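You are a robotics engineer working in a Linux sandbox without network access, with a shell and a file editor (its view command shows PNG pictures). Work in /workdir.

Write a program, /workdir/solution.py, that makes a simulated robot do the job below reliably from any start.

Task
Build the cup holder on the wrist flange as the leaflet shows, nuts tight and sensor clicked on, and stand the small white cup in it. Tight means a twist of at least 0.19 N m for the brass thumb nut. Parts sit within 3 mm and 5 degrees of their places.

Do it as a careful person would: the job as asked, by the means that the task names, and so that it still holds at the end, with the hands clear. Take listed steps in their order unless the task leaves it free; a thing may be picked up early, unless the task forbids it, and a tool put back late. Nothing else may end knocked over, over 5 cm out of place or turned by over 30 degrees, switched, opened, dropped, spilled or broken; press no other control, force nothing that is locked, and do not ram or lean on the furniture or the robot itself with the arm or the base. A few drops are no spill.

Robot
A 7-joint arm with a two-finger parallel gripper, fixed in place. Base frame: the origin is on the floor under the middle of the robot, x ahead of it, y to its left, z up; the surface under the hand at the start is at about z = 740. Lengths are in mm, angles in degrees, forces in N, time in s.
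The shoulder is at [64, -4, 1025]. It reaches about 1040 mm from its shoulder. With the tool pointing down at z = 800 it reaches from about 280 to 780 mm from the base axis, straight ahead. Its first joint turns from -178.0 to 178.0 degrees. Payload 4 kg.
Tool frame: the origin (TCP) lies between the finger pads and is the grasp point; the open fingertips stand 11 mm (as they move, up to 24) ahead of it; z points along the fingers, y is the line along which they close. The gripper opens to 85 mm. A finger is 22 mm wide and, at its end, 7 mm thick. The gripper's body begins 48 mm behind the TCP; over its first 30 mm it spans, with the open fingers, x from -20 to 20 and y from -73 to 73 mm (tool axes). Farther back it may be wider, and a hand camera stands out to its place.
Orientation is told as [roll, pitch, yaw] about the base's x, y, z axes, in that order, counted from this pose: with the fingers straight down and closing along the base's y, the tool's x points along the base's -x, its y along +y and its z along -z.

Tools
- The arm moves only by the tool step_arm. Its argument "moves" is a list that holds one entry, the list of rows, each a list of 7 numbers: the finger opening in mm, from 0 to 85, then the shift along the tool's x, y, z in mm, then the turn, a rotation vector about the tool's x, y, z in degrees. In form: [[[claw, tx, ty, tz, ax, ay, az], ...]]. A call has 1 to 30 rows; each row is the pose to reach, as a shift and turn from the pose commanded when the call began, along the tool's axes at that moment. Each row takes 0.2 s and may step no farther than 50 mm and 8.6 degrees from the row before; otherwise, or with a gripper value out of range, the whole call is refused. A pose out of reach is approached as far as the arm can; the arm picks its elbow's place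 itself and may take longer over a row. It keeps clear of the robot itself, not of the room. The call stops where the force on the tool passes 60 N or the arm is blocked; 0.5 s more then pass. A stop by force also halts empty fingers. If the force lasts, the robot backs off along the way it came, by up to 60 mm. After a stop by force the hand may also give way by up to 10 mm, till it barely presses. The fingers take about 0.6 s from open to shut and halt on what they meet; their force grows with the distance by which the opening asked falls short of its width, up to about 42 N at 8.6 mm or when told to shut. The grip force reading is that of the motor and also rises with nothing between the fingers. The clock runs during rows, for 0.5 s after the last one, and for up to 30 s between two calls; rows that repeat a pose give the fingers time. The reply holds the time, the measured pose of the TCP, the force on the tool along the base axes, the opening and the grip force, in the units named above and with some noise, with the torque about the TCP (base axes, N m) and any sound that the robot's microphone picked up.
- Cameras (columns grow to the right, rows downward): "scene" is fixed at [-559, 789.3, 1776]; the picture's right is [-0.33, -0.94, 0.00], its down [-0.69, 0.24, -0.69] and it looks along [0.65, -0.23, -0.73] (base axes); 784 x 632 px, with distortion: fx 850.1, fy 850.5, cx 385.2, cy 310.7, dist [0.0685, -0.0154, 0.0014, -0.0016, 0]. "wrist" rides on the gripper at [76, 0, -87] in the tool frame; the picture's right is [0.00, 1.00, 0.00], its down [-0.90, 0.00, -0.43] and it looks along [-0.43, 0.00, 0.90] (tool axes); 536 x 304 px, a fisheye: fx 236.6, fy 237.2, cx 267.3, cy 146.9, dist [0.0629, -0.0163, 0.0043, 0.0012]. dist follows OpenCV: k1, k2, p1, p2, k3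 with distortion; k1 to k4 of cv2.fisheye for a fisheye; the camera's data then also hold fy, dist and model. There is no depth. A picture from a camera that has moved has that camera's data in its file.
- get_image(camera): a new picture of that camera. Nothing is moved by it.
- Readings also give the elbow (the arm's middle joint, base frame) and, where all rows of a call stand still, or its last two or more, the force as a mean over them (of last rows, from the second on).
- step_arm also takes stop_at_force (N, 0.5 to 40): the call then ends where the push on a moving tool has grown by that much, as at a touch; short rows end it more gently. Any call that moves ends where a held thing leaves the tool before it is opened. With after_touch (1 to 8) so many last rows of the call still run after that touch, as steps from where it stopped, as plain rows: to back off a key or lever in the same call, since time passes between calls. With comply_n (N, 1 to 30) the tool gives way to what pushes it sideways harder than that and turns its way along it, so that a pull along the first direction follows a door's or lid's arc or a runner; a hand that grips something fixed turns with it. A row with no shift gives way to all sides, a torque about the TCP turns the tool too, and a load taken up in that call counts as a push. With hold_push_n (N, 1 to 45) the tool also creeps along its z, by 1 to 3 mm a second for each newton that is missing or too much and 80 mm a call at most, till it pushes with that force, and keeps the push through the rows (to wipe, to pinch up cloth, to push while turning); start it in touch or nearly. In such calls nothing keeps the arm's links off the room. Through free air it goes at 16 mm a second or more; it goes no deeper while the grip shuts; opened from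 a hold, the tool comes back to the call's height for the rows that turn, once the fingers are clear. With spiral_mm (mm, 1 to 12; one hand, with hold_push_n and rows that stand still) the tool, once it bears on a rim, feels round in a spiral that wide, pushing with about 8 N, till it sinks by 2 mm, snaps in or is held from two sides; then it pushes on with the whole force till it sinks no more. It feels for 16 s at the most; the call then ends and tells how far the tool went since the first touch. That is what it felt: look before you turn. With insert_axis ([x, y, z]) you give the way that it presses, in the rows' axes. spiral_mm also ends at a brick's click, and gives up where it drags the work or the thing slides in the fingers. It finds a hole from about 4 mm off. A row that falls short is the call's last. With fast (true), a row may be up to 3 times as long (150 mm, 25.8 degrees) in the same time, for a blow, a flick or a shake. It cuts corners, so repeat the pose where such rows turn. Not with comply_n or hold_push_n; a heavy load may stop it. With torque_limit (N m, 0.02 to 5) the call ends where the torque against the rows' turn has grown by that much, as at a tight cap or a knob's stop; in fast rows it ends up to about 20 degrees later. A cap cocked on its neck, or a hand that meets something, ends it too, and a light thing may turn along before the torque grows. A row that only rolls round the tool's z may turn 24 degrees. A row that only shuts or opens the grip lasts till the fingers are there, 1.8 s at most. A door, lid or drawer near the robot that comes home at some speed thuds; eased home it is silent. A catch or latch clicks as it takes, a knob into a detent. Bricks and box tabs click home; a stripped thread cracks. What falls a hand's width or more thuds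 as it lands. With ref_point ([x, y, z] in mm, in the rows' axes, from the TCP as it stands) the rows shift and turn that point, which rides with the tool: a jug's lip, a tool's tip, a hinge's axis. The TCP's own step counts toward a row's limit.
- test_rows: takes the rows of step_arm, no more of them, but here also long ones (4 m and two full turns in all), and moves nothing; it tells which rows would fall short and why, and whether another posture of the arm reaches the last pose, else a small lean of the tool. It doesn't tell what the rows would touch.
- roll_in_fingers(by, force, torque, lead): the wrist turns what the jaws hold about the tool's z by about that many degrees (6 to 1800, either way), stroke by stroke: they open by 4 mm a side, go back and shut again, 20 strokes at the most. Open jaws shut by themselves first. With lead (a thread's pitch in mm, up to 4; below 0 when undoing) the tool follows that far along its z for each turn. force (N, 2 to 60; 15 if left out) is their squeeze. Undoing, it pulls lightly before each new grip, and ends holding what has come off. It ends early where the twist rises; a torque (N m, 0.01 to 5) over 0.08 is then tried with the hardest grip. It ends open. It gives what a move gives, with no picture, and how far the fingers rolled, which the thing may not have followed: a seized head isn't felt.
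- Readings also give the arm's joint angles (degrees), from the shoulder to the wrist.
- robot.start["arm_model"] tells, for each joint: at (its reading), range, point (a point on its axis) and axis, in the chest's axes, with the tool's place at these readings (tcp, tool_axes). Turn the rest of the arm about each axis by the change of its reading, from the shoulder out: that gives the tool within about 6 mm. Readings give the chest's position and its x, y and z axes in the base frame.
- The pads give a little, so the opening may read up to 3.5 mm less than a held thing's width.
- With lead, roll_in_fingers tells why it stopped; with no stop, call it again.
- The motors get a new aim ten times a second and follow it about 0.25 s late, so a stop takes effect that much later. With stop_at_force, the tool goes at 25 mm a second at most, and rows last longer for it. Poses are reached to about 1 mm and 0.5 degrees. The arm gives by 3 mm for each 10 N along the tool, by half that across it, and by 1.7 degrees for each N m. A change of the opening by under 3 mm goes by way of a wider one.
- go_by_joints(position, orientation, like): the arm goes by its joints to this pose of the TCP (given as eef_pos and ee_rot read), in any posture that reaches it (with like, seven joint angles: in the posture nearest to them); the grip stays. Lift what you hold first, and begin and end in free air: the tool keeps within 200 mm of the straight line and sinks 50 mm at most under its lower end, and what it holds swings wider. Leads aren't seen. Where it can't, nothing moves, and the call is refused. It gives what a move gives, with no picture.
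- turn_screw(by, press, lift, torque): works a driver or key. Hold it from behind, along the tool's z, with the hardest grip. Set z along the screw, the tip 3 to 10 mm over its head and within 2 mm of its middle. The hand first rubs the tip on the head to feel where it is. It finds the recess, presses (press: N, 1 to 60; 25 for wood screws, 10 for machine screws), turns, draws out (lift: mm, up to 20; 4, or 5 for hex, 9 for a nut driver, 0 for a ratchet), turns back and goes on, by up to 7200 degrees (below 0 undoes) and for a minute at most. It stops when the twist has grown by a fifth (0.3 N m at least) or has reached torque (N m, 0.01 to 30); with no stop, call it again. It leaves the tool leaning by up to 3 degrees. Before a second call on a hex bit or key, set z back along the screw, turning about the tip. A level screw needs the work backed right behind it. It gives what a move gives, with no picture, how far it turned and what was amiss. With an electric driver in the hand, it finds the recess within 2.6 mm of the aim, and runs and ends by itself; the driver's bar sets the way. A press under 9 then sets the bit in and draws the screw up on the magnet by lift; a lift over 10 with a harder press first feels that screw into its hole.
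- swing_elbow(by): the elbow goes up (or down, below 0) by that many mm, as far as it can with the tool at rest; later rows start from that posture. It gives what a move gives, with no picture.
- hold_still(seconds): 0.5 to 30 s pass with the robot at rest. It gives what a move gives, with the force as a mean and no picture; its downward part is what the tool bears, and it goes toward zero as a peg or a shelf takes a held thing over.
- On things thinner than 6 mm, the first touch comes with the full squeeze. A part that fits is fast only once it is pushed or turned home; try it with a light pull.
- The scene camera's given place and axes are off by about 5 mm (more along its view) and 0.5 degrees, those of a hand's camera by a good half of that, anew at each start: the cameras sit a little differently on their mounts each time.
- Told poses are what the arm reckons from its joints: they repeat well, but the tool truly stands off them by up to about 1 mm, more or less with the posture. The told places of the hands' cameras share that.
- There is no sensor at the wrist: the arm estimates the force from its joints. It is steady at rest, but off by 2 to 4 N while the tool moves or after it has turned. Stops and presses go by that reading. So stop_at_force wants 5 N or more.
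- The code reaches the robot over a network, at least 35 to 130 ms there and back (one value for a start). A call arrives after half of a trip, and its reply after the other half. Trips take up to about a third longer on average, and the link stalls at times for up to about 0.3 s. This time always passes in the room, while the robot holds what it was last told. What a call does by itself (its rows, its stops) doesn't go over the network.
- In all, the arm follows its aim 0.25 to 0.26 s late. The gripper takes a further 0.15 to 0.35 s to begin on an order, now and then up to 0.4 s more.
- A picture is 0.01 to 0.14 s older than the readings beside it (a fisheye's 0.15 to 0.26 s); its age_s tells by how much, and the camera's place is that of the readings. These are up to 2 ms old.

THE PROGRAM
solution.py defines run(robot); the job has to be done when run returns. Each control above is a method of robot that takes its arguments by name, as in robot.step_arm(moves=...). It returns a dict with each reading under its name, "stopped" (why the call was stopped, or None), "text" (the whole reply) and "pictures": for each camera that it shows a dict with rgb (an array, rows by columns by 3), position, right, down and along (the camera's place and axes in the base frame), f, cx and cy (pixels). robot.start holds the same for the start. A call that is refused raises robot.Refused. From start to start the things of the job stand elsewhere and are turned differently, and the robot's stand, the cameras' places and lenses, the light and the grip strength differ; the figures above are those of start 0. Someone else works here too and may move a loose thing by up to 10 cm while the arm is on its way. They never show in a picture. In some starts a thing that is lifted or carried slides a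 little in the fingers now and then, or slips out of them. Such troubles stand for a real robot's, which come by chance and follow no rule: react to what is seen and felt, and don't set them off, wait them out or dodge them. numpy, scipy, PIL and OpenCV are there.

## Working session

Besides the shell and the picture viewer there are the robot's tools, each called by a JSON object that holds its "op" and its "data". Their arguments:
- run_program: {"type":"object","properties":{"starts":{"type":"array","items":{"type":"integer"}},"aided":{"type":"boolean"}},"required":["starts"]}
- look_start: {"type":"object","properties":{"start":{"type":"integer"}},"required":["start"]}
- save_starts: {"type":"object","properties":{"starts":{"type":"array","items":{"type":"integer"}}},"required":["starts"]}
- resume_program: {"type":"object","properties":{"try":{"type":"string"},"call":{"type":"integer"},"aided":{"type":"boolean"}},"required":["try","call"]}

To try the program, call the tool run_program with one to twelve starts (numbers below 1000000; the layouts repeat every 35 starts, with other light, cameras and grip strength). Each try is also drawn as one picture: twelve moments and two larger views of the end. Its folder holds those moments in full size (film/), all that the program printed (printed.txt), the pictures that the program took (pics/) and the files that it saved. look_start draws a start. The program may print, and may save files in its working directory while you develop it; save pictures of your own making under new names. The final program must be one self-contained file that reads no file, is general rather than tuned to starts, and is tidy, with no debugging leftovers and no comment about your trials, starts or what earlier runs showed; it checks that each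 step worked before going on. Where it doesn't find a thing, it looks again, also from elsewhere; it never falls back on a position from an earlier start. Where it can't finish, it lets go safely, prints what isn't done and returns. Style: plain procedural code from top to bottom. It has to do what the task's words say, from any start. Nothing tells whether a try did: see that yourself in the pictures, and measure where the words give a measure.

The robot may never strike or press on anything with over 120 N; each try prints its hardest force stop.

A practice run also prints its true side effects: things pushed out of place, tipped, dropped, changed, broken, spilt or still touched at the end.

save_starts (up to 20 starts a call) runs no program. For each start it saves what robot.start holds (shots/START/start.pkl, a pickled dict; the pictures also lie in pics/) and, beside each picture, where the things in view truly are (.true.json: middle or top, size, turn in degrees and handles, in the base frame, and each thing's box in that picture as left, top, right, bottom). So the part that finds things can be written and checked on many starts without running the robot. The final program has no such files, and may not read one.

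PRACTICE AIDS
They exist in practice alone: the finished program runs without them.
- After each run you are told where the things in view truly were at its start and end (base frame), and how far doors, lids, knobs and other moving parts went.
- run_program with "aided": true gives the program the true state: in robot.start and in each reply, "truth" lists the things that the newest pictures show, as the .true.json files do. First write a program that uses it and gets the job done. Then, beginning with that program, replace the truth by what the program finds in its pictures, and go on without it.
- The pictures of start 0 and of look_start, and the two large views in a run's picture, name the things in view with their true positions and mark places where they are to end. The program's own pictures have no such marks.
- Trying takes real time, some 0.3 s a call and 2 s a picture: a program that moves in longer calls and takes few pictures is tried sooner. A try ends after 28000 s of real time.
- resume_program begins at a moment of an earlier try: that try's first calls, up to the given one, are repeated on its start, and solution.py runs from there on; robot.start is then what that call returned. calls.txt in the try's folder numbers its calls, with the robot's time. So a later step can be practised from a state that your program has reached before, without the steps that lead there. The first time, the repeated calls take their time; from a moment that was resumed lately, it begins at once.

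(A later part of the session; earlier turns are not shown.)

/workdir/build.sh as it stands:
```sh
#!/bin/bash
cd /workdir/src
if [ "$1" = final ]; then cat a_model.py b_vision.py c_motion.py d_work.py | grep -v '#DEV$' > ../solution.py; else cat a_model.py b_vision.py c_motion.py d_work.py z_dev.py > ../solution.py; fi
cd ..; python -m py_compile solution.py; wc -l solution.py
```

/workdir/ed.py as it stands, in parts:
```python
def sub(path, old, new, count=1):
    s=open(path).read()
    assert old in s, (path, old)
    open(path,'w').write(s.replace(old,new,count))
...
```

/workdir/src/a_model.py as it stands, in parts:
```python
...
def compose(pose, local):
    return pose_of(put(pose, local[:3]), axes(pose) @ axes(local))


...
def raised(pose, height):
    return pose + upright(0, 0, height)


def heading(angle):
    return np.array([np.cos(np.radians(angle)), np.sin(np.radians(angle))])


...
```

```bash
cd /workdir && sed -n 1,360p src/d_work.py
```

```text
# ---------------------------------------------------------------- finding the things

LOOSE = ['arm', 'spacer', 'liner', 'cup', 'block', 'first nut', 'second nut', 'sensor', 'pin']
SURE = {'arm': 0.75, 'spacer': 0.68, 'liner': 0.5, 'cup': 0.8, 'block': 0.5, 'nut': 0.55, 'sensor': 0.45, 'pin': 0.45}


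def screens(floor):
    """The things that can hide a part on that level."""
    return ['leaflet'] + (['stand'] + mounted if floor < TABLE + 30 else [])


def sweep():
    """Pictures of the whole work area from above."""
    views = []
    for offset in (-5, 10, 25, 40, -20, -35, -50):
        azimuth = bearing(state['centre']) + offset
        pose = np.r_[540 * heading(azimuth), TABLE + 320, 0, 12, azimuth - 90]
        try:
            travel(pose) if views or 'stand' in places else go_elbow_up(pose)
            views.append(look())
        except Trouble as trouble:
            print('Left out a view:', trouble)
    return views


def views_round(point, height, turns, offset=0):
    """Pictures from over the point, or from as near as the hand gets, with the hand at those turns."""
    (radius, azimuth), points, views = from_shoulder(point), obstacles(None), []
    rise()
    state['opening'] = 85
    for yaw in azimuth + np.array(turns):
        for reach in np.arange(max(radius, 310), 280, -15):
            pose = upright(*(state['shoulder'][:2] + reach * heading(azimuth) - offset * heading(yaw)), height, yaw)
            if arm_strain(pose) < 45 and clearance(pose, 85, points) > 12:
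                travel(pose)
                views.append(look())
                break
    if not views:
        raise Trouble('the hand finds no place to look from')
    return views


def survey():
    """Finds the stand, measures it and the camera's mount from all sides, and finds all the rest."""
    far = sweep()
    state['table colour'] = table_colour(far, state['centre'])
    facing = bearing(state['centre']) - 90 + np.arange(-72, 73, 4)
    stand, score = search(LOOKS['stand'], far, state['centre'], 320, yaws=facing)
    dev_log('stand', stand, score)  #DEV
    if score < 0.55:
        raise Trouble('the tool stand is not in sight')
    places['stand'] = stand
    places['leaflet'], _ = search(LOOKS['leaflet'], far, put(stand, [0, 180, 0]), 200,
                                  yaws=stand[5] + np.arange(-40, 41, 2))
    slack, mount_slack = (7, 7, 0, 0, 0, 7), (4, 4, 4, 0.55, 0.55, 0.55)
    stand, mount, _ = fit(EDGES['stand'], far, stand, slack, reaches=(5, 4, 3, 2), mount_slack=mount_slack)
    dev_log('far fit', stand, mount)  #DEV
    state['mount'] = mount
    close = views_round(stand, TABLE + 200, (-60, -140, -220, -300))
    stand, mount, share = fit(EDGES['stand'], far + close, stand, slack, reaches=(6, 5, 4, 3, 2, 1.5, 1.5),
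                              mount_slack=mount_slack)
    dev_log('near fit', stand, mount, share)  #DEV
    state['mount'], places['stand'] = mount, stand
    if share < 0.4:
        raise Trouble('the tool stand could not be measured')
    for name in LOOSE:
        places[name], score = search(LOOKS[kind_of(name)], far + close, stand, 520, screens(TABLE),
                                     obstacles(name), YAWS.get(name, [0]))
        dev_log('found', name, places[name], score)  #DEV
    spread = put(inverse(stand), obstacles(None))[:, :2]
    state['table'] = spread.min(axis=0), spread.max(axis=0)


def measure(name, views, pose):
    """Fits a thing at its known roll. Gives its pose and the share of its edges that agree."""
    kind, roll = kind_of(name), roll_of(name, pose)
    floor = floor_of(kind, pose)
    if not roll:
        slack = (5, 5, 4 * (floor > TABLE + 30 and len(views) > 2), 0, 0, 5 * (kind in YAWS))
        return fit(EDGES[kind], views, pose, slack, screens(floor))[::2]
    slack = (5, 5, 0, 0, 0, 0) if roll == 180 else (5, 0, 5, 0, 12, 0)
    pose, _, share = fit(FALLEN_EDGES[kind], views, pose, slack, screens(floor), (6, 4, 3, 2, 1.5, 1.5))
    return resting(kind, (*pose[:2], floor), roll, pose[5]), share


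def lamp_amiss(view, pose):
    """How plainly the sensor's green lamp is not at the end that the pose takes for its top (0 to 1)."""
    ray = view['position'] - middle('sensor', pose)
    facing = axes(pose)[:, 2] @ ray / np.linalg.norm(ray)
    pixels = project(view, put(pose, ring(1.5, 22 * (facing > 0), n=6)))
    green = sample(cues(view)['green'], pixels).max()
    dev_log('   lamp', round(facing, 2), round(green, 2))  #DEV
    return ramp(facing * (1 - 2 * green), 0.2, 0.6) * sample(open_sight(view), pixels).min()


def best_rest(name, views, guesses):
    """Fits each guess as it is and turned end for end. Gives the pose that agrees best, and its share."""
    kind, rated, twins = kind_of(name), [], []
    for guess, other, turn in itertools.product(guesses, ROLLS.get(kind, []), (0, 180)):
        roll = roll_of(name, guess)
        if (roll % 180 and other % 180 and (other != roll or turn)) or (roll + other == turn == 180):
            twins.append(turned(kind, guess, other, guess[5] + turn))
    for guess in guesses + twins:
        pose, share = measure(name, views, guess)
        merit = share + 0.06 * (axes(pose)[:, 2] @ axes(places[name])[:, 2] > 0.8)
        if kind == 'sensor':
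            merit -= 0.4 * np.mean([lamp_amiss(view, pose) for view in views])
        dev_log('   rest', name, pose, 'share %.2f merit %.2f' % (share, merit))  #DEV
        rated.append((merit, pose, share))
    return max(rated, key=lambda entry: entry[0])[1:]


def likely_poses(name, views, point, half, tried=()):
    """Where round the point the thing shows best, standing or lying, on the table, on the stand's foot
    or on its top. Each find is a score, which is over 1 where it is likely, and a pose."""
    kind, stand, finds = kind_of(name), places['stand'], []
    taken, areas = np.vstack([obstacles(name), *tried]), [(upright(*point[:2], TABLE), half)]
    if apart(point, stand) < half + 70:
        top = 80 + 12 * len({'spacer', 'arm'} & set(mounted))
        areas += [(raised(stand, height), 70) for height in (8, top)]
    for centre, span in areas:
        pose, score = search(LOOKS[kind], views, centre, span, screens(centre[2]), taken, YAWS.get(kind, [0]))
        finds.append((score / SURE[kind], pose))
        if kind in ROLLS:
            pose, score = search(lying_look(kind), views, centre, span, screens(centre[2]), taken, range(0, 360, 10))
            finds.append((score / 0.65, resting(kind, pose, ROLLS[kind][1], pose[5])))
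    dev_log('   likely', name, [(round(float(s), 2), p.round()) for s, p in finds])  #DEV
    return sorted(finds, key=lambda find: -find[0])


def spot(name, view, half, least_share=0.45):
    """Follows a thing whose way of resting is known, and notes where it is."""
    kind, guess, score = kind_of(name), places[name], 1
    if not roll_of(name) and guess[2] < TABLE + 1:
        guess, score = search(LOOKS[kind], [view], guess, half, screens(TABLE), obstacles(name), YAWS.get(kind, [0]))
    pose, share = measure(name, [view], guess) if score > SURE[kind] else (guess, 0)
    dev_log('spot', name, pose, round(score, 2), round(share, 2), 'moved %.1f' % apart(pose, places[name]))  #DEV
    if share > least_share:
        places[name] = pose
    return share > least_share


def askew(name, views, guesses):
    """Fits a part that leans on something, from guesses that are leant all ways. Gives its pose and share."""
    kind, fits = kind_of(name), []
    pivot, slack = upright(0, 0, GRIPS[kind][4][0]), (6, 6, 6, 12, 12, 6 * (kind in YAWS))
    for guess, way, lean in itertools.product(guesses, range(0, 360, 60), (10, 30)):
        start = compose(compose(raised(guess, 8), pivot), compose(np.r_[0, 0, 0, lean * heading(way), 0], -pivot))
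        fits.append(fit(FALLEN_EDGES.get(kind, EDGES[kind]), views, start, slack, screens(guess[2]),
                        (8, 6, 4, 3, 2, 1.5)))
    pose, _, share = max(fits, key=lambda result: result[2])
    if kind in ROLLS:
        lean, way = np.degrees(np.arccos(axes(pose)[2, 2])), bearing(axes(pose)[:, 2])
        pose[3:] = (0, lean, way) if lean < 55 else (lean, 0, way + 90)
    dev_log('askew', name, pose, round(share, 2))  #DEV
    return pose, share - 0.15


def examine(name, point):
    """Looks closely from three sides whether the thing is at the point, and notes how it rests."""
    kind, views = kind_of(name), views_round(point, safe_height(), (-90, -180, -270), 30)
    finds = [pose for score, pose in likely_poses(name, views, point, 50)[:3] if score > 0.7]
    seats = [raised(seat_of(name), height) for height in (0, 5) if apart(point, seat_of(name)) < 50]
    swung = [turned(kind, pose, pose[3], pose[5] + turn) for pose in finds if pose[3] for turn in (45, 90, 135)]
    pose, share = best_rest(name, views, finds + swung + seats) if finds or seats else (None, 0)
    if finds and share < 0.6:
        pose, share = max((pose, share), askew(name, views, [pose, finds[0]] + seats[1:]), key=lambda fitted: fitted[1])
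    dev_log('examined', name, pose, round(share, 2))  #DEV
    if share > 0.45:
        places[name] = pose
        doubtful.discard(name)
    return share > 0.45


def seek(name):
    """Looks for a thing at its last known place, then round about, then over the whole table."""
    last, views, tried = places[name], [], []
    if examine(name, last):
        return
    for centre, half in ((last, 220), (places['stand'], 520)):
        views += views_round(centre, TABLE + 280, (-90, -180, -270)) + (sweep() if views else [])
        for some in [views] * 3 + [[view] for view in views]:
            score, guess = likely_poses(name, some, centre, half, tried)[0]
            if score > (0.75 if len(some) > 1 else 1) and len(tried) < 10:
                if examine(name, guess):
                    return
                tried.append(put(guess, np.vstack([SOLIDS[kind_of(name)], ring(12, 8)])))
    raise Impasse('the %s is not in sight' % name)


# ---------------------------------------------------------------- handling the parts

# The width between the pads, the opening to go down with, the opening that holds, the fingertips'
# height on the upright part, and the heights between which its flanks take the pads.
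GRIPS = {'pin': (12, 30, 0, 24, (12, 38)), 'spacer': (56, 72, 0, 3, (0, 12)), 'arm': (24, 42, 0, 3, (0, 12)),
         'nut': (24, 40, 0, 5, (5, 14)), 'sensor': (16, 32, 0, 11, (6, 21)), 'liner': (60, 74, 0, 16, (15, 24)),
         'cup': (57, 74, 52, 39, (50, 56))}
TILTS = (0, 5, 10, 20, 30, 40, 50, 60, -5, -10, -20, -30)

# Each part's seat in the stand's axes (x towards the ring, y along the studs), and the height at which
# its underside meets the first hole, stud or peg on the way there.
SEATS = {'pin': (upright(0, 0, 68, -90), 80), 'spacer': (upright(0, 0, 80, -90), 116.5),
         'arm': (upright(0, 0, 92), 116.5), 'first nut': (upright(0, 30, 104, -90), 116.5),
         'second nut': (upright(0, -30, 104, -90), 116.5), 'sensor': (upright(44.5, 0, 104), 112),
         'liner': (upright(92, 0, 86), 100), 'cup': (upright(92, 0, 89.5), 110)}


def seat_of(name):
    return compose(places['stand'], SEATS[name][0])


def obstacles(but, things=None):
    things = places if things is None else things
    return np.vstack([put(pose, SOLIDS[kind_of(name)]) for name, pose in things.items() if name != but])


def clearance(pose, opening, points):
    """The least distance from the hand, on its way straight down, to the points and the table."""
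    body = backed(pose, 150)
    points = points[np.hypot(*(points - body[:3])[:, :2].T) < 130 + 230 * np.hypot(*axes(pose)[:2, 2])]
    points = (points - np.arange(0, 160, 10)[:, None, None] * UP).reshape(-1, 3)
    local = (points[points[:, 2] > TABLE] - pose[:3]) @ axes(pose) @ DOWN
    local[:, 1] = abs(local[:, 1])
    local = local[(abs(local[:, 0] - 20) < 110) & (local[:, 1] < 100) & (local[:, 2] < 50)][:, None]
    boxes = np.vstack([finger_boxes(opening), HAND_BOXES])
    gaps = np.maximum(np.maximum(boxes[:, 0] - local, local - boxes[:, 1]), 0)
    corners = np.array([corner for box in HAND_BOXES for corner in itertools.product(*box.T)])
    return np.linalg.norm(gaps, axis=2).min(initial=put(pose, corners @ DOWN)[:, 2].min() - TABLE)


def off_floor(tips, floor):
    """The fingertips' pose, raised till their lower corners pass over the floor."""
    return raised(tips, max(floor + 2 + 11 * np.sin(np.radians(abs(tips[4]))) - tips[2], 0))


def upright_grasps(name):
    """The ways to take an upright part. Each has a cost, the fingertips' pose, the width and the opening,
    the spin that brings a round part's axes into line with the hand, and the roll to set the part down
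    at, which is None where it can be mounted from that grasp."""
    kind = kind_of(name)
    (width, opening, _, height, _), floor = GRIPS[kind], floor_of(kind, places[name])
    if kind == 'arm':
        holds = [(yaw / 18, (x, 0, yaw), width, opening, x == 44) for x in (44, 40, 49) for yaw in (0, 180)]
        holds += [(5, (0, y, yaw), 56, 72, False) for y in (-28, 28) for yaw in (90, 270)]
    elif kind == 'spacer':
        holds = [(abs(x) / 4, (x, 0, yaw), width, opening, x == 0) for x in (0, -20, 20) for yaw in (0, 180)]
        holds += [(20, (0, 0, yaw + skew), width, 85, False) for skew in (-22, 22) for yaw in (0, 180)]
    else:
        yaws = np.arange(0, 360, 15) + places['stand'][5] - places[name][5]
        holds = [(3 * abs(shift) + less, (*(shift * heading(yaw)), yaw), width, opening - less, shift == 0)
                 for yaw in yaws for less in (0, 7) for shift in ((0, -6, 6) if width < 30 else (0,))]
    for (cost, (x, y, yaw), width, opening, central), tilt in itertools.product(holds, TILTS):
        tips = np.r_[[x, y] - 4 * np.sin(np.radians(tilt)) * heading(yaw), height, 0, tilt, yaw]
        goal = None if central and tilt == 0 else 0
        tips = off_floor(compose(places[name], tips), floor)
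        yield cost + abs(tilt) + 60 * (goal == 0), tips, width, opening, yaw, goal


def fallen_grasps(name):
    """The ways to take a part that lies or is upside down; those that turn it up a stage cost less."""
    kind, roll = kind_of(name), roll_of(name)
    width, opening, _, _, span = GRIPS[kind]
    flank, floor = line(span[0] * UP, span[1] * UP, 10), floor_of(kind, places[name])
    better = ROLLS[kind][ROLLS[kind].index(roll) - 1]
    for spin in range(0, 360, 20) if roll == 180 else (0, 180) if kind == 'pin' else [0]:
        part = turned(kind, places[name], roll, places[name][5] + spin)
        for side, tilt, goal, less in itertools.product((-90, 90), TILTS, (better, roll), (0, 7)):
            tips = off_floor(backed(np.r_[put(part, flank.mean(axis=0)), 0, tilt, part[5] + side], -8), floor)
            turn = compose(resting(kind, floor * UP, goal, part[5]), inverse(part))
            after = compose(turn, tips)
            if abs(after[3]) < 1 and -46 < after[4] < 66:
                tips = compose(inverse(turn), off_floor(after, floor))
                on_pad = put(inverse(tips), put(part, flank))
                cover = np.mean((abs(on_pad[:, 0]) < 10) & (on_pad[:, 2] > 1))
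                cost = 80 + abs(tilt) if goal == roll else max(-35 - after[4], 0)
                if cover > 0.2:
                    yield cost + less + 30 * (1 - cover), tips, width, opening - less, spin, goal
    if roll == 90:
        length = PROFILES[kind][-1][1]
        for side, tilt in itertools.product((0, 180), TILTS):
            tips = np.r_[middle(kind, places[name])[:2], floor, 0, tilt, places[name][5] + side]
            yield 110 + abs(tilt), off_floor(tips, floor), length, length + 14, 0, roll


def plan_grasp(name, things=None, barred=()):
    """The handiest grasp that is in reach and keeps the hand clear of everything else, or None."""
    others, best, least = obstacles(name, things), None, np.inf
    ways = fallen_grasps(name) if roll_of(name) else upright_grasps(name)
    for cost, tips, width, opening, spin, goal in sorted(ways, key=lambda way: way[0]):
        if cost >= least:
            break
        pose = backed(tips, fingertip(width))
        cost += arm_strain(pose) + abs(wrap(pose[5] - state['aim'][5])) / 25
        if cost >= least or any(near(pose, bad, 15, 4) for bad in barred):
            continue
        room = clearance(pose, opening, others)
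        room = min(room, clearance(pose, width, others)) if room > 1 else room
        cost += 2 * max(9 - room, 0) ** 2
        if room > 1 and cost < least and (opening == 85 or clearance(pose, opening, solid(name)) > 1.5):
            best, least = dict(pose=pose, width=width, opening=opening, spin=spin, goal=goal, cost=cost), cost
    return best


def draw_out(name):
    """Hooks the shut fingers behind a part that cannot be gripped, and draws it to where it can."""
    was, points, others = places[name], solid(name), obstacles(name)
    centre, floor = points.mean(axis=0), points[:, 2].min()
    for turn, tilt, gap in itertools.product((0, -45, 45, -90, 90, -135, 135), TILTS[:8], (14, 22, 30)):
        yaw = from_shoulder(centre)[1] + 180 + turn
        behind = centre[:2] + (((points - centre)[:, :2] @ heading(yaw)).min() - gap) * heading(yaw)
        start = backed(off_floor(np.r_[behind, floor + 3, 0, tilt, yaw], floor), fingertip(0))
        step = upright(*(20 * heading(yaw)), 0)
        if (arm_strain(start) < np.inf and clearance(start, 0, points) > 2
                and all(clearance(start + k * step, 0, others) > 4 for k in range(5))
                and all(room_round(name, was + k * step) > 5 for k in range(1, 5)) and on_table(name, was + 4 * step)):
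            break
    else:
        doubtful.add(name)
        raise Impasse('the hand cannot get at the %s' % name)
    dev_log('draw out', name, start)  #DEV
    rise()
    state['opening'] = 0
    travel(over(start))
    move(raised(start, points[:, 2].max() - floor + 10))
    doubtful.add(name)
    if not feel(start):
        feel(start + 4 * step, pace=5, force=15)
        places[name] = was + upright(*(hand() - start)[:2] - gap * heading(yaw), 0)
        move(state['aim'] - step / 4)


def close_in(name, grasp, high):
    """Comes down on the part, looks once more and shuts the fingers on it. Gives True where it is held."""
    kind, planned = kind_of(name), places[name]
    state['opening'] = grasp['opening']
    tips = backed(grasp['pose'], -fingertip(grasp['width']))
    move(over(grasp['pose']), raised(grasp['pose'], solid(name)[:, 2].max() - tips[2] + 16))
    low = look()
    seen, share = measure(name, [low], planned)
    dev_log('low', seen, share)  #DEV
    in_sight = sample(open_sight(low, screens(floor_of(kind, planned))), project(low, solid(name))).mean()
    if share < 0.3 and in_sight > 0.4 or apart(seen, planned) > 3:
        return False
    places[name] = seen = best_rest(name, [high, low], [seen])[0]
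    if not near(seen, planned, 4, 20):
        return False
    pose = compose(seen, compose(inverse(planned), grasp['pose']))
    feel(pose, pace=4)
    if not near(hand(), pose, 2.5, 3):
        return False
    held = abs(grip(GRIPS[kind][2]) - grasp['width'] + 1) < 3.5
    if held and kind in YAWS and grasp['goal'] is None:
        again, share = measure(name, [look()], seen)
        dev_log('gripped', again - seen, share)  #DEV
        held = share > 0.4 and near(again, seen, 4, 5)
    if not held:
        grip(grasp['opening'])
    return held
```

```bash
cd /workdir && sed -n 360,680p src/d_work.py; cat t43.py; cat ed.py
```

```text
def pick_up(name):
    """Takes the part from the table. Gives True where it can be mounted from this grasp."""
    kind, barred = kind_of(name), []
    for _ in range(10):
        if name in doubtful:
            seek(name)
        grasp = plan_grasp(name, barred=barred)
        if not grasp:
            draw_out(name)
            continue
        dev_log('grasp', name, grasp)  #DEV
        rise()
        state['opening'] = grasp['opening']
        try:
            travel(over(grasp['pose']))
            high = look()
            for other in SEATS:
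                if other != name and other not in mounted and apart(places[other], places[name]) < 200:
                    spot(other, high, 110, least_share=0.65)
            if not spot(name, high, 120):
                doubtful.add(name)
                continue
            better = plan_grasp(name, barred=barred)
            if not better or not near(over(better['pose']), hand(), 20, 20):
                continue
            grasp = better
            if not in_reach([over(grasp['pose']), grasp['pose']]):
                raise Trouble('the grasp is out of reach')
            if close_in(name, grasp, high):
                break
            doubtful.add(name)
        except Trouble as trouble:
            print('Trying another grasp:', trouble)
            dev_log('BARRED', trouble)  #DEV
            barred.append(grasp['pose'])
    else:
        raise Impasse('the %s could not be taken' % name)
    roll, part = roll_of(name), places.pop(name)
    if kind in ROLLS:
        spin = grasp['spin']
        part = turned(kind, part, roll, part[5] + spin) if roll else compose(part, upright(0, 0, 0, spin))
    inside = compose(inverse(hand()), part)
    if grasp['goal'] is None:
        inside[[1, 5]] = 0, 180 * round(inside[5] / 180)
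    state['held'] = dict(grasp, name=name, pose=inside, width=state['reading']['width'])
    dev_log('held', state['held'])  #DEV
    move(raised(state['aim'], 6), over(raised(state['aim'], 6)), pace=20)
    return grasp['goal'] is None


def let_go():
    """Opens the fingers and draws them off the part."""
    held, state['held'] = state['held'], None
    places[held['name']] = compose(hand(), held['pose'])
    grip(held['opening'])
    rise()


def room_round(name, pose):
    """The gap, seen from above, between the part at that pose and all else, the arm's seat included."""
    points = np.vstack([obstacles(name), put(seat_of('arm'), SOLIDS['arm'])])
    return cKDTree(points[:, :2]).query(put(pose, SOLIDS[kind_of(name)])[:, :2])[0].min()


def on_table(name, pose):
    """Whether the part at that pose is about within the span of table that the things were found on."""
    local = put(inverse(places['stand']), put(pose, SOLIDS[kind_of(name)]))[:, :2]
    return np.all((local > state['table'][0] - 10) & (local < state['table'][1] + 10))


def free_spots(held):
    """Poses for the held part on the table, roomy and near ones first."""
    name, stand, (low, high) = held['name'], places['stand'], state['table']
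    rest, rated = resting(kind_of(name), TABLE * UP, held['goal'] or 0, 0), []
    holder = compose(rest, inverse(held['pose']))
    for point in put(stand, slab(low[0], high[0], low[1], 120, 0, 25)):
        radius, azimuth = from_shoulder(point)
        if not (300 < radius < 660 and azimuth < 95 and apart(point, stand) > 130):
            continue
        for turn in (0, -45, 45, -90, 90):
            pose = rest + upright(*point[:2], 0, azimuth + 180 + turn - holder[5])
            strain = arm_strain(compose(pose, inverse(held['pose'])))
            room = room_round(name, pose) if strain < np.inf and on_table(name, pose) else 0
            if room > 15:
                rated.append((apart(pose, hand()) - 12 * min(room, 60) + 8 * max(radius - 600, 0) + 3 * strain, pose))
    return [pose for _, pose in sorted(rated, key=lambda entry: entry[0])]


def gets_on(name, pose):
    """Whether the part, once it rests at that pose, can be taken so as to be mounted or turned up."""
    places[name] = pose
    grasp, roll = plan_grasp(name), roll_of(name)
    del places[name]
    return grasp and grasp['goal'] != roll and grasp['cost'] < 50


def put_down():
    """Sets the held part down on a free patch of the table, where the next grasp is easy."""
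    held, name, points = state['held'], state['held']['name'], obstacles(None)
    spots = [(part, compose(part, inverse(held['pose']))) for part in free_spots(held)]
    spots = list(itertools.islice((spot for spot in spots if clearance(spot[1], held['opening'], points) > 8), 60))
    for part, pose in itertools.chain((spot for spot in spots if gets_on(name, spot[0])), spots):
        dev_log('put down', part, pose)  #DEV
        if not any(near(pose, bad, 40, 20) for bad in held.setdefault('barred', [])):
            break
    else:
        raise Trouble('there is no free patch for the %s' % name)
    held['barred'].append(pose)
    travel(over(pose))
    move(raised(pose, 20))
    feel(raised(pose, -4), pace=2)
    move(raised(state['aim'], 0.7))
    let_go()
    places[name] = resting(kind_of(name), (*places[name][:2], TABLE), part[3], part[5])
    if abs(pose[4]) > 25 or part[3]:
        doubtful.add(name)


def clear_the_way():
    """Moves those parts away from the stand that would be hard to take once their turn has come."""
    waiting = [name for name in SEATS if name not in mounted]
    for name in waiting[:0:-1] * 2:
        if min(apart(places[name], places['stand']), apart(places[name], seat_of('cup'))) < 150:
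            later = dict(places, **{other: seat_of(other) for other in waiting[:waiting.index(name)]})
            then, now = plan_grasp(name, later), plan_grasp(name)
            if now and (not then or then['cost'] > now['cost'] + 25):
                pick_up(name)
                put_down()


# ---------------------------------------------------------------- assembling

def gauge():
    """Looks how far the held part has slid in the fingers. Gives the picture and the part's pose."""
    held, view = state['held'], look()
    kind, expected = kind_of(held['name']), compose(hand(), held['pose'])
    slack = (0.3 if kind in ('pin', 'nut', 'sensor') else 2, 0.3, 4, 0, 4 * (kind == 'liner'), 0)
    part, _, share = max((fit(EDGES[kind], [view], raised(expected, -drop), slack) for drop in (-4, 0, 4, 8)),
                         key=lambda result: result[2] - abs(result[0][2] - expected[2]) / 40)
    dev_log('in hand', compose(inverse(expected), part), round(share, 2))  #DEV
    slid = expected[2] - part[2]
    if share < 0.3 or apart(part, expected) > 3 or not -6 < slid < GRIPS[kind][4][1] - GRIPS[kind][3] - 3:
        raise Trouble('the %s has shifted in the fingers' % held['name'])
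    return view, part


def hook_in(view, liner):
    """Dips the held liner's edge into the ring, rocks it against the ring's wall and sets it upright."""
    places['liner'] = liner
    hidden = ['liner', 'first nut', 'second nut', 'sensor']
    arm, _, share = fit(EDGES['arm'], [view], seat_of('arm'), (1, 1, 1, 0, 0, 1), hidden)
    del places['liner']
    mouth = compose(arm if share > 0.4 else seat_of('arm'), upright(92, 0, 8))
    mouth[:2] += state.get('bias', 0)  #DEV
    dev_log('liner miss', mouth - liner, round(share, 2))  #DEV
    steps = np.array([(2.5, 0, 7, 0, -8, 0), (2.5, 0, 1, 0, -8, 0), (-0.5, 2, 0, 0, -8, 0), (-1, -2, -1, 0, -8, 0),
                      (-2, 1, -2, 0, -8, 0), (-1.8, 0, -5, 0, -2, 0), (-0.3, 0, -7, 0, 0, 0)])
    move(*(compose(compose(mouth, step), compose(inverse(liner), view['hand'])) for step in steps), pace=1)


def insert(name):
    """Lowers the held part onto its seat; a nut as far as the start of the thread."""
    kind, held = kind_of(name), state['held']
    seat = raised(seat_of(name), 6 * (kind == 'nut'))
    if kind == 'spacer':
        held['pose'][5] = 0
    hover = raised(compose(seat, inverse(held['pose'])), TABLE + SEATS[name][1] + 12 - seat[2])

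    def is_home():
        """The sensor's click tells; else the part's height, by where the hand stopped or by a new look."""
        if kind == 'sensor':
            state['clicked'] = 'snap' in state['reading']['text']
            return state['clicked']
        height, play = hand()[2] - view['hand'][2] + part[2] - seat[2], {'cup': 12, 'liner': 7}.get(kind, 2.5)
        dev_log('short', round(height, 1))  #DEV
        return height < play or gauge()[1][2] < seat[2] + play

    travel(over(hover))
    for _ in range(2 if kind == 'liner' else 1):
        move(hover)
        view, part = gauge()
        if kind == 'liner':
            hook_in(view, part)
        feel(raised(state['aim'], view['hand'][2] - part[2] + seat[2] - 3 - state['aim'][2]))
        if is_home():
            return
    if kind not in ('liner', 'cup'):
        press(25 if kind == 'sensor' else 12)
        if is_home():
            return
    raise Trouble('the %s does not go onto its seat' % name)


def roll_on(by):
    """Rolls the nut on in the fingers. Gives True where it stopped against the twist that is asked."""
    reply = note(state['robot'].roll_in_fingers(by=by, lead=1, torque=1.3 * TIGHT))
    dev_log('rolled', reply['stopped'], dev_yaw())  #DEV
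    why = reply['stopped'] or ''
    return 'torque asked' in why or any(float(twist) >= TIGHT for twist in re.findall(r'([\d.]+) N m', why))


def wring(pose):
    """Takes the nut squarely and gives it a turn with the hardest grip."""
    state['opening'] = 40
    travel(over(pose))
    move(raised(pose, 16))
    feel(pose)
    grip(0)
    follow(between(state['aim'], state['aim'] + upright(0, 0, 0, -90), 9))
    grip(34)


def tighten(name):
    """Runs the nut down till it stops against the twist, wrings it, and sees that it stops once more."""
    pose = backed(raised(seat_of(name), 5), fingertip(24))
    pose[5] = from_shoulder(pose)[1] + 240
    if np.linalg.norm(hand()[:3] - pose[:3]) > 14:
        wring(pose)
    stops = any(roll_on(1800) for _ in range(4))
    for _ in range(4):
        wring(pose)
        stops += roll_on(720)
        if stops == 2:
            break
    if not stops:
        doubtful.add(name)
        raise Impasse('the %s does not come tight' % name)


def sits(name):
    """Whether the part was last seen on its seat; a nut may still be at the start of the thread."""
    miss = places[name] - seat_of(name)
    return (np.hypot(*miss[:2]) < 2.5 and -3 < miss[2] < (9 if kind_of(name) == 'nut' else 3)
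            and axes(places[name])[2, 2] > 0.997 and (name != 'sensor' or state['clicked']))


def check_seat(name):
    """Looks whether the part is on its seat, if need be from three more sides."""
    kind, seat, view = kind_of(name), seat_of(name), look()
    part, share = measure(name, [view], seat)
    score = search(LOOKS[kind], [view], seat, 6, yaws=[seat[5]])[1]
    dev_log('on seat', name, part - seat, round(share, 2), round(score, 2))  #DEV
    if share > 0.45 and score > SURE[kind] / 2 and near(part, seat, 3, 5):
        return True
    doubtful.add(name)
    return examine(name, seat) and sits(name) and places[name][2] < seat[2] + 3


def install(name):
    """Mounts one part. After a trouble it goes on from wherever the part is then."""
    patience = 16
    while patience > 0:
        patience -= 1
        try:
            if state['held']:
                put_down()
            for other in sorted(doubtful):
                seek(other)
            if not sits(name):
                if name in ('pin', 'arm'):
                    clear_the_way()
                if not pick_up(name):
                    continue
                insert(name)
                opening, state['held'], places[name] = state['held']['opening'], None, seat_of(name)
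                if kind_of(name) != 'nut':
                    grip(opening)
            if kind_of(name) == 'nut':
                tighten(name)
            rise()
            if not check_seat(name):
                raise Trouble('the %s is not on its seat' % name)
            places[name] = seat_of(name)
            mounted.append(name)
            return
        except Trouble as trouble:
            print('Trying again:', trouble)
            dev_log('TROUBLE', trouble)  #DEV
            patience -= 5 * isinstance(trouble, Impasse)
    raise Trouble('the %s could not be mounted' % name)


def stand_down():
    """Leaves what the hand holds on a free patch, or else straight below, and draws the hand back."""
    for step in (put_down, lambda: feel(raised(state['aim'], -200)), let_go):
        try:
            if state['held']:
                step()
        except Trouble as trouble:
            print('While letting go:', trouble)
    try:
        rise()
    except Trouble as trouble:
        print('While drawing back:', trouble)


def run(robot):
    places.clear()
    mounted.clear()
    doubtful.clear()
    scene, model = robot.start['pictures']['scene'], robot.start['arm_model']
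    state.update(robot=robot, opening=85, held=None, clicked=False, mount=np.zeros(6),
                 shoulder=np.add(robot.start['chest position'], model['point'][1]),
                 centre=scene['position'] + scene['along'] * (TABLE - scene['position'][2]) / scene['along'][2])
    note(robot.start)
    try:
        survey()
        for name in SEATS:
            install(name)
        move(raised(state['aim'], 40))
        print('The cup holder is built and the cup stands in it.')
    except Trouble as trouble:
        print('Stopped:', trouble)
        stand_down()
        print('Not done:', ', '.join(name for name in SEATS if name not in mounted))
from vis import *
import time
LOG=[]
S.dev_log=lambda *a:LOG.append(a)
for run in sys.argv[1:]:
    D=load(run); pics=[]; seen={}
    for l in open(glob.glob('runs/%s/out.txt'%run)[0]):
        if l.startswith('# picture'): pics.append(int(l.split()[2]))
        if 'TEST DROP' in l or 'slipped' in l: seen={}
        if l.startswith('# examined'):
            name=l[11:].split(' [')[0].split(' None')[0]; k=kind_of(name); ds=[D[n] for n in pics[-3:]]
            point=np.mean([d['hand'][:2]+30*heading(d['hand'][5]) for d in ds],axis=0)
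            if any(apart(point,p)<15 for p in seen.get(name,[])) or len(seen.get(name,[]))>4: continue
            seen.setdefault(name,[]).append(point)
            use(ds[-1]); state['held']=None; places.setdefault(name,upright(*point,740)); LOG.clear(); t0=time.time()
            state.update(shoulder=np.array([64.,-4,1025]),aim=ds[-1]['hand'])
            S.views_round=lambda *a:[d['view'] for d in ds]
            ok=examine(name,upright(*point,740)); q=places[name]
            ts=[t for d in ds for t in d['truth'] or [] if t['name'].endswith({'spacer':'plate'}.get(k,k)) and apart(t['centre'],point)<110]
            t=min(ts,key=lambda t:apart(t['centre'],q)) if ts else None
            c=middle(k,q) if k in ROLLS else put(q,[49.5,0,10] if k=='arm' else [0,0,6]); tilt=np.degrees(np.arccos(axes(q)[2,2]))
            good=(ok and t and (abs(tilt-t['tilt'])<8 or k in('pin','spacer') and abs(180-tilt-t['tilt'])<8) and np.linalg.norm(c-t['centre'])<3.5)
            R=sorted([(a[3].split()[-1],a[3].split()[1],abs(a[2][3]),a[2][2]) for a in LOG if a[0]=='   rest'],reverse=True)
            print('ok ' if good else 'BAD' if ok else 'none',run[4:],pics[-1],k,'true',t and ([int(x) for x in t['centre']],t['tilt'],round(apart(t['centre'],point))),'got',(c.round(1).tolist(),round(tilt)) if ok else None,'|',[s for a in LOG if a[0]=='   likely' for s,p in a[2]],' '.join('[%d z%d %s]'%(r[2],r[3],r[1]) for r in R[:2]),['askew %.2f'%a[3] for a in LOG if a[0]=='askew'],'%.0fs'%(time.time()-t0),flush=True)
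def sub(path, old, new, count=1):
    s=open(path).read()
    assert old in s, (path, old)
    open(path,'w').write(s.replace(old,new,count))
def span(path, start, end, new):
    s=open(path).read()
    i=s.index(start); j=s.index(end,i) if end else len(s)
    open(path,'w').write(s[:i]+new+s[j:])
A,B,C,D,Z=['src/%s.py'%n for n in ('a_model','b_vision','c_motion','d_work','z_dev')]
```

```bash
cd /workdir && cp -r src src_v5 && python - <<'E'
from ed import *
sub(D,"""    for guess, way, lean in itertools.product(guesses, range(0, 360, 60), (10, 30)):
        start = compose(compose(raised(guess, 8), pivot), compose(np.r_[0, 0, 0, lean * heading(way), 0], -pivot))
""","""    for guess, way, (lean, lift) in itertools.product(guesses, range(0, 360, 60), ((10, 0), (10, 8), (30, 8))):
        start = compose(compose(raised(guess, lift), pivot), compose(np.r_[0, 0, 0, lean * heading(way), 0], -pivot))
""")
E
./build.sh; cat vis.py; ls runs | grep 025; (time python t43.py 025_start16 025_start13 > /tmp/a.txt 2>&1 &) ; time python t43.py 025_start9 025_start12; sleep 20; cat /tmp/a.txt
```

```text
1403 solution.py
import pickle,glob,sys
from solution import *
import solution as S, geo
S.dev_log=lambda *a:None
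def load(run):
    f=open(sorted(glob.glob(f'/workdir/runs/{run}*/views.pkl'),key=len)[0],'rb'); D={}
    while 1:
        try: d=pickle.load(f)
        except EOFError: return D
        d['view']=make_view(d['picture'],d['hand'],d['width']); D[d['n']]=d
def use(d):
    state['mount']=d['mount']; state['table colour']=d['colour']; places.clear(); places.update(d['places']); mounted[:]=d['mounted']
    return d['view']
def crop(view,samples,pose,size=360,text='',scr=()):
    sight=open_sight(view,scr); pts,found,n,w=find_edges(view,sight,samples,pose,state['mount'],1.5)
    al=project(view,put(pose,samples[:,:3])); uv=project(view,put(pose,pts)); c=(al.min(0)+al.max(0))/2; k=size/2/max(np.ptp(al,axis=0).max()*.7,14)
    M=np.array([[k,0,size/2-k*c[0]],[0,k,size/2-k*c[1]]]); im=cv2.warpAffine(view['rgb']*(.6+.4*sight[...,None]),M,(size,size),flags=cv2.INTER_CUBIC).clip(0,255).astype(np.uint8)
    for u,f,ww in zip(uv@M[:,:2].T+M[:,2],found@M[:,:2].T+M[:,2],w):
        cv2.circle(im,(int(u[0]*16),int(u[1]*16)),20,(255,0,0),-1,cv2.LINE_AA,4)
        if ww>.3: cv2.circle(im,(int(f[0]*16),int(f[1]*16)),14,(0,255,0),-1,cv2.LINE_AA,4)
    cv2.putText(im,text,(4,14),0,.5,(0,255,255),1); return im
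025_start0
025_start1
025_start101
025_start12
025_start13
025_start14
025_start16
025_start19
025_start4
025_start5
025_start7
025_start8
ok  start16 36 nut true ([313, 424, 851], 0, 1) got ([312.5, 423.9, 852.3], 0) | [0.01, 0.1, 1.57, 1.13, 1.6, 1.19] [0 z844 0.96] [0 z748 0.33] [] 1s
ok  start16 45 sensor true ([358, 407, 852], 90, 19) got ([356.9, 406.9, 852.0], 90) | [0.0, 0.0, 0.0, 0.0, 1.85, 1.47] [90 z852 0.65] [90 z852 0.66] [] 1s
ok  start16 50 sensor true ([511, 403, 751], 0, 1) got ([511.0, 403.2, 750.8], 0) | [1.94, 1.25] [0 z740 0.95] [90 z748 0.41] [] 1s
ok  start16 59 liner true ([405, 353, 852], 0, 2) got ([404.8, 353.6, 852.2], 0) | [0.18, 0.75, 0.46, 0.83, 1.21, 1.11] [78 z774 0.37] [0 z840 0.27] ['askew 0.71'] 9sTraceback (most recent call last):
  File "/workdir/t43.py", line 6, in <module>
    D=load(run); pics=[]; seen={}
  File "/workdir/vis.py", line 6, in load
    f=open(sorted(glob.glob(f'/workdir/runs/{run}*/views.pkl'),key=len)[0],'rb'); D={}
           ~~~~~~~~~~~~~~~~~~~~~~~~~~~~~~~~~~~~~~~~~~~~~~~~~~~~~~~~~~~~^^^
IndexError: list index out of range

real	0m0.458s
user	0m0.396s
sys	0m0.054s
```

```bash
cd /workdir && ls runs | grep -E '02[2-4]' | tr '\n' ' '; sleep 45; cat /tmp/a.txt; cat t53.py
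```

```text
022_start100 023_start100 024_start100 ok  start16 36 nut true ([313, 424, 851], 0, 1) got ([312.5, 423.9, 852.3], 0) | [0.01, 0.1, 1.57, 1.13, 1.6, 1.19] [0 z844 0.96] [0 z748 0.33] [] 1s
ok  start16 45 sensor true ([358, 407, 852], 90, 19) got ([356.9, 406.9, 852.0], 90) | [0.0, 0.0, 0.0, 0.0, 1.85, 1.47] [90 z852 0.65] [90 z852 0.66] [] 1s
ok  start16 50 sensor true ([511, 403, 751], 0, 1) got ([511.0, 403.2, 750.8], 0) | [1.94, 1.25] [0 z740 0.95] [90 z748 0.41] [] 1s
ok  start16 59 liner true ([405, 353, 852], 0, 2) got ([404.8, 353.6, 852.2], 0) | [0.18, 0.75, 0.46, 0.83, 1.21, 1.11] [78 z774 0.37] [0 z840 0.27] ['askew 0.71'] 9s
none start16 68 cup true None got None | [0.14, 0.36, 0.36, 0.79, 0.88, 0.93] [81 z767 0.33] [0 z845 0.19] ['askew 0.47'] 12s
ok  start16 74 cup true ([603, 428, 766], 81, 29) got ([601.2, 428.7, 766.2], 81) | [0.92, 1.16] [81 z759 0.65] [131 z797 0.32] [] 2s
ok  start16 79 cup true ([545, 335, 781], 0, 1) got ([544.9, 335.5, 780.5], 0) | [1.97, 0.77] [0 z740 0.98] [131 z797 0.42] [] 2s
ok  start13 38 nut true ([325, 481, 857], 0, 1) got ([325.2, 481.3, 858.0], 0) | [0.0, 0.13, 0.89, 0.8, 0.83, 1.05] [0 z850 0.97] [0 z840 0.42] [] 1s
ok  start13 44 sensor true ([373, 484, 855], 0, 1) got ([372.7, 484.6, 856.0], 0) | [0.0, 0.0, 0.0, 0.0, 1.78, 1.21] [0 z845 0.85] [90 z852 0.43] [] 1s
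ok  start13 53 liner true ([412, 439, 847], 18, 3) got ([412.0, 439.7, 847.7], 18) | [0.0, 0.01, 0.0, 0.0, 1.22, 1.12] [0 z841 0.35] [0 z835 0.34] ['askew 0.78'] 8s
BAD start13 62 cup true ([394, 439, 891], 0, 1) got ([310.8, 497.9, 791.1], 53) | [0.18, 0.45, 0.55, 0.73, 0.76, 0.91] [81 z767 0.56] [131 z805 0.55] ['askew 0.82'] 12s
none start13 68 cup true ([394, 439, 891], 0, 30) got None | [0.21, 0.69, 0.57, 0.86, 0.7, 0.78] [0 z830 0.27] [0 z845 0.24] ['askew 0.38'] 13s
from vis import *
import time
S.dev_log=lambda *a: print(*a) if a[0] in('askew','examined') else None
def test(run,ns,name):
    D=load(run); views=[use(D[n]) for n in ns]; d=D[ns[0]]; use(d)
    state.update(shoulder=np.array([64.,-4,1025]),held=None,aim=d['hand'])
    S.views_round=lambda *a:views
    key={'spacer':'plate'}.get(kind_of(name),kind_of(name))
    t=min([t for t in d['truth'] if t['name'].endswith(key)],key=lambda t:apart(t['centre'],places[name]))
    t0=time.time(); ok=S.examine(name,places[name]); p=places[name]
    print(run,ns,'truth',t['centre'],t['tilt'],'found',ok,put(p,SOLIDS[kind_of(name)]).mean(0),p,'%.1fs'%(time.time()-t0))
    if ok: print('  grasp',plan_grasp(name))
    return [crop(v,FALLEN_EDGES.get(kind_of(name),EDGES[kind_of(name)]),p,330) for v in views]
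if __name__=='__main__':
    ims=test('021_start7',(130,131,132),'liner')+test('021_start27',(84,85,86),'liner')
    geo.save('askew',geo.grid(ims,3))
```

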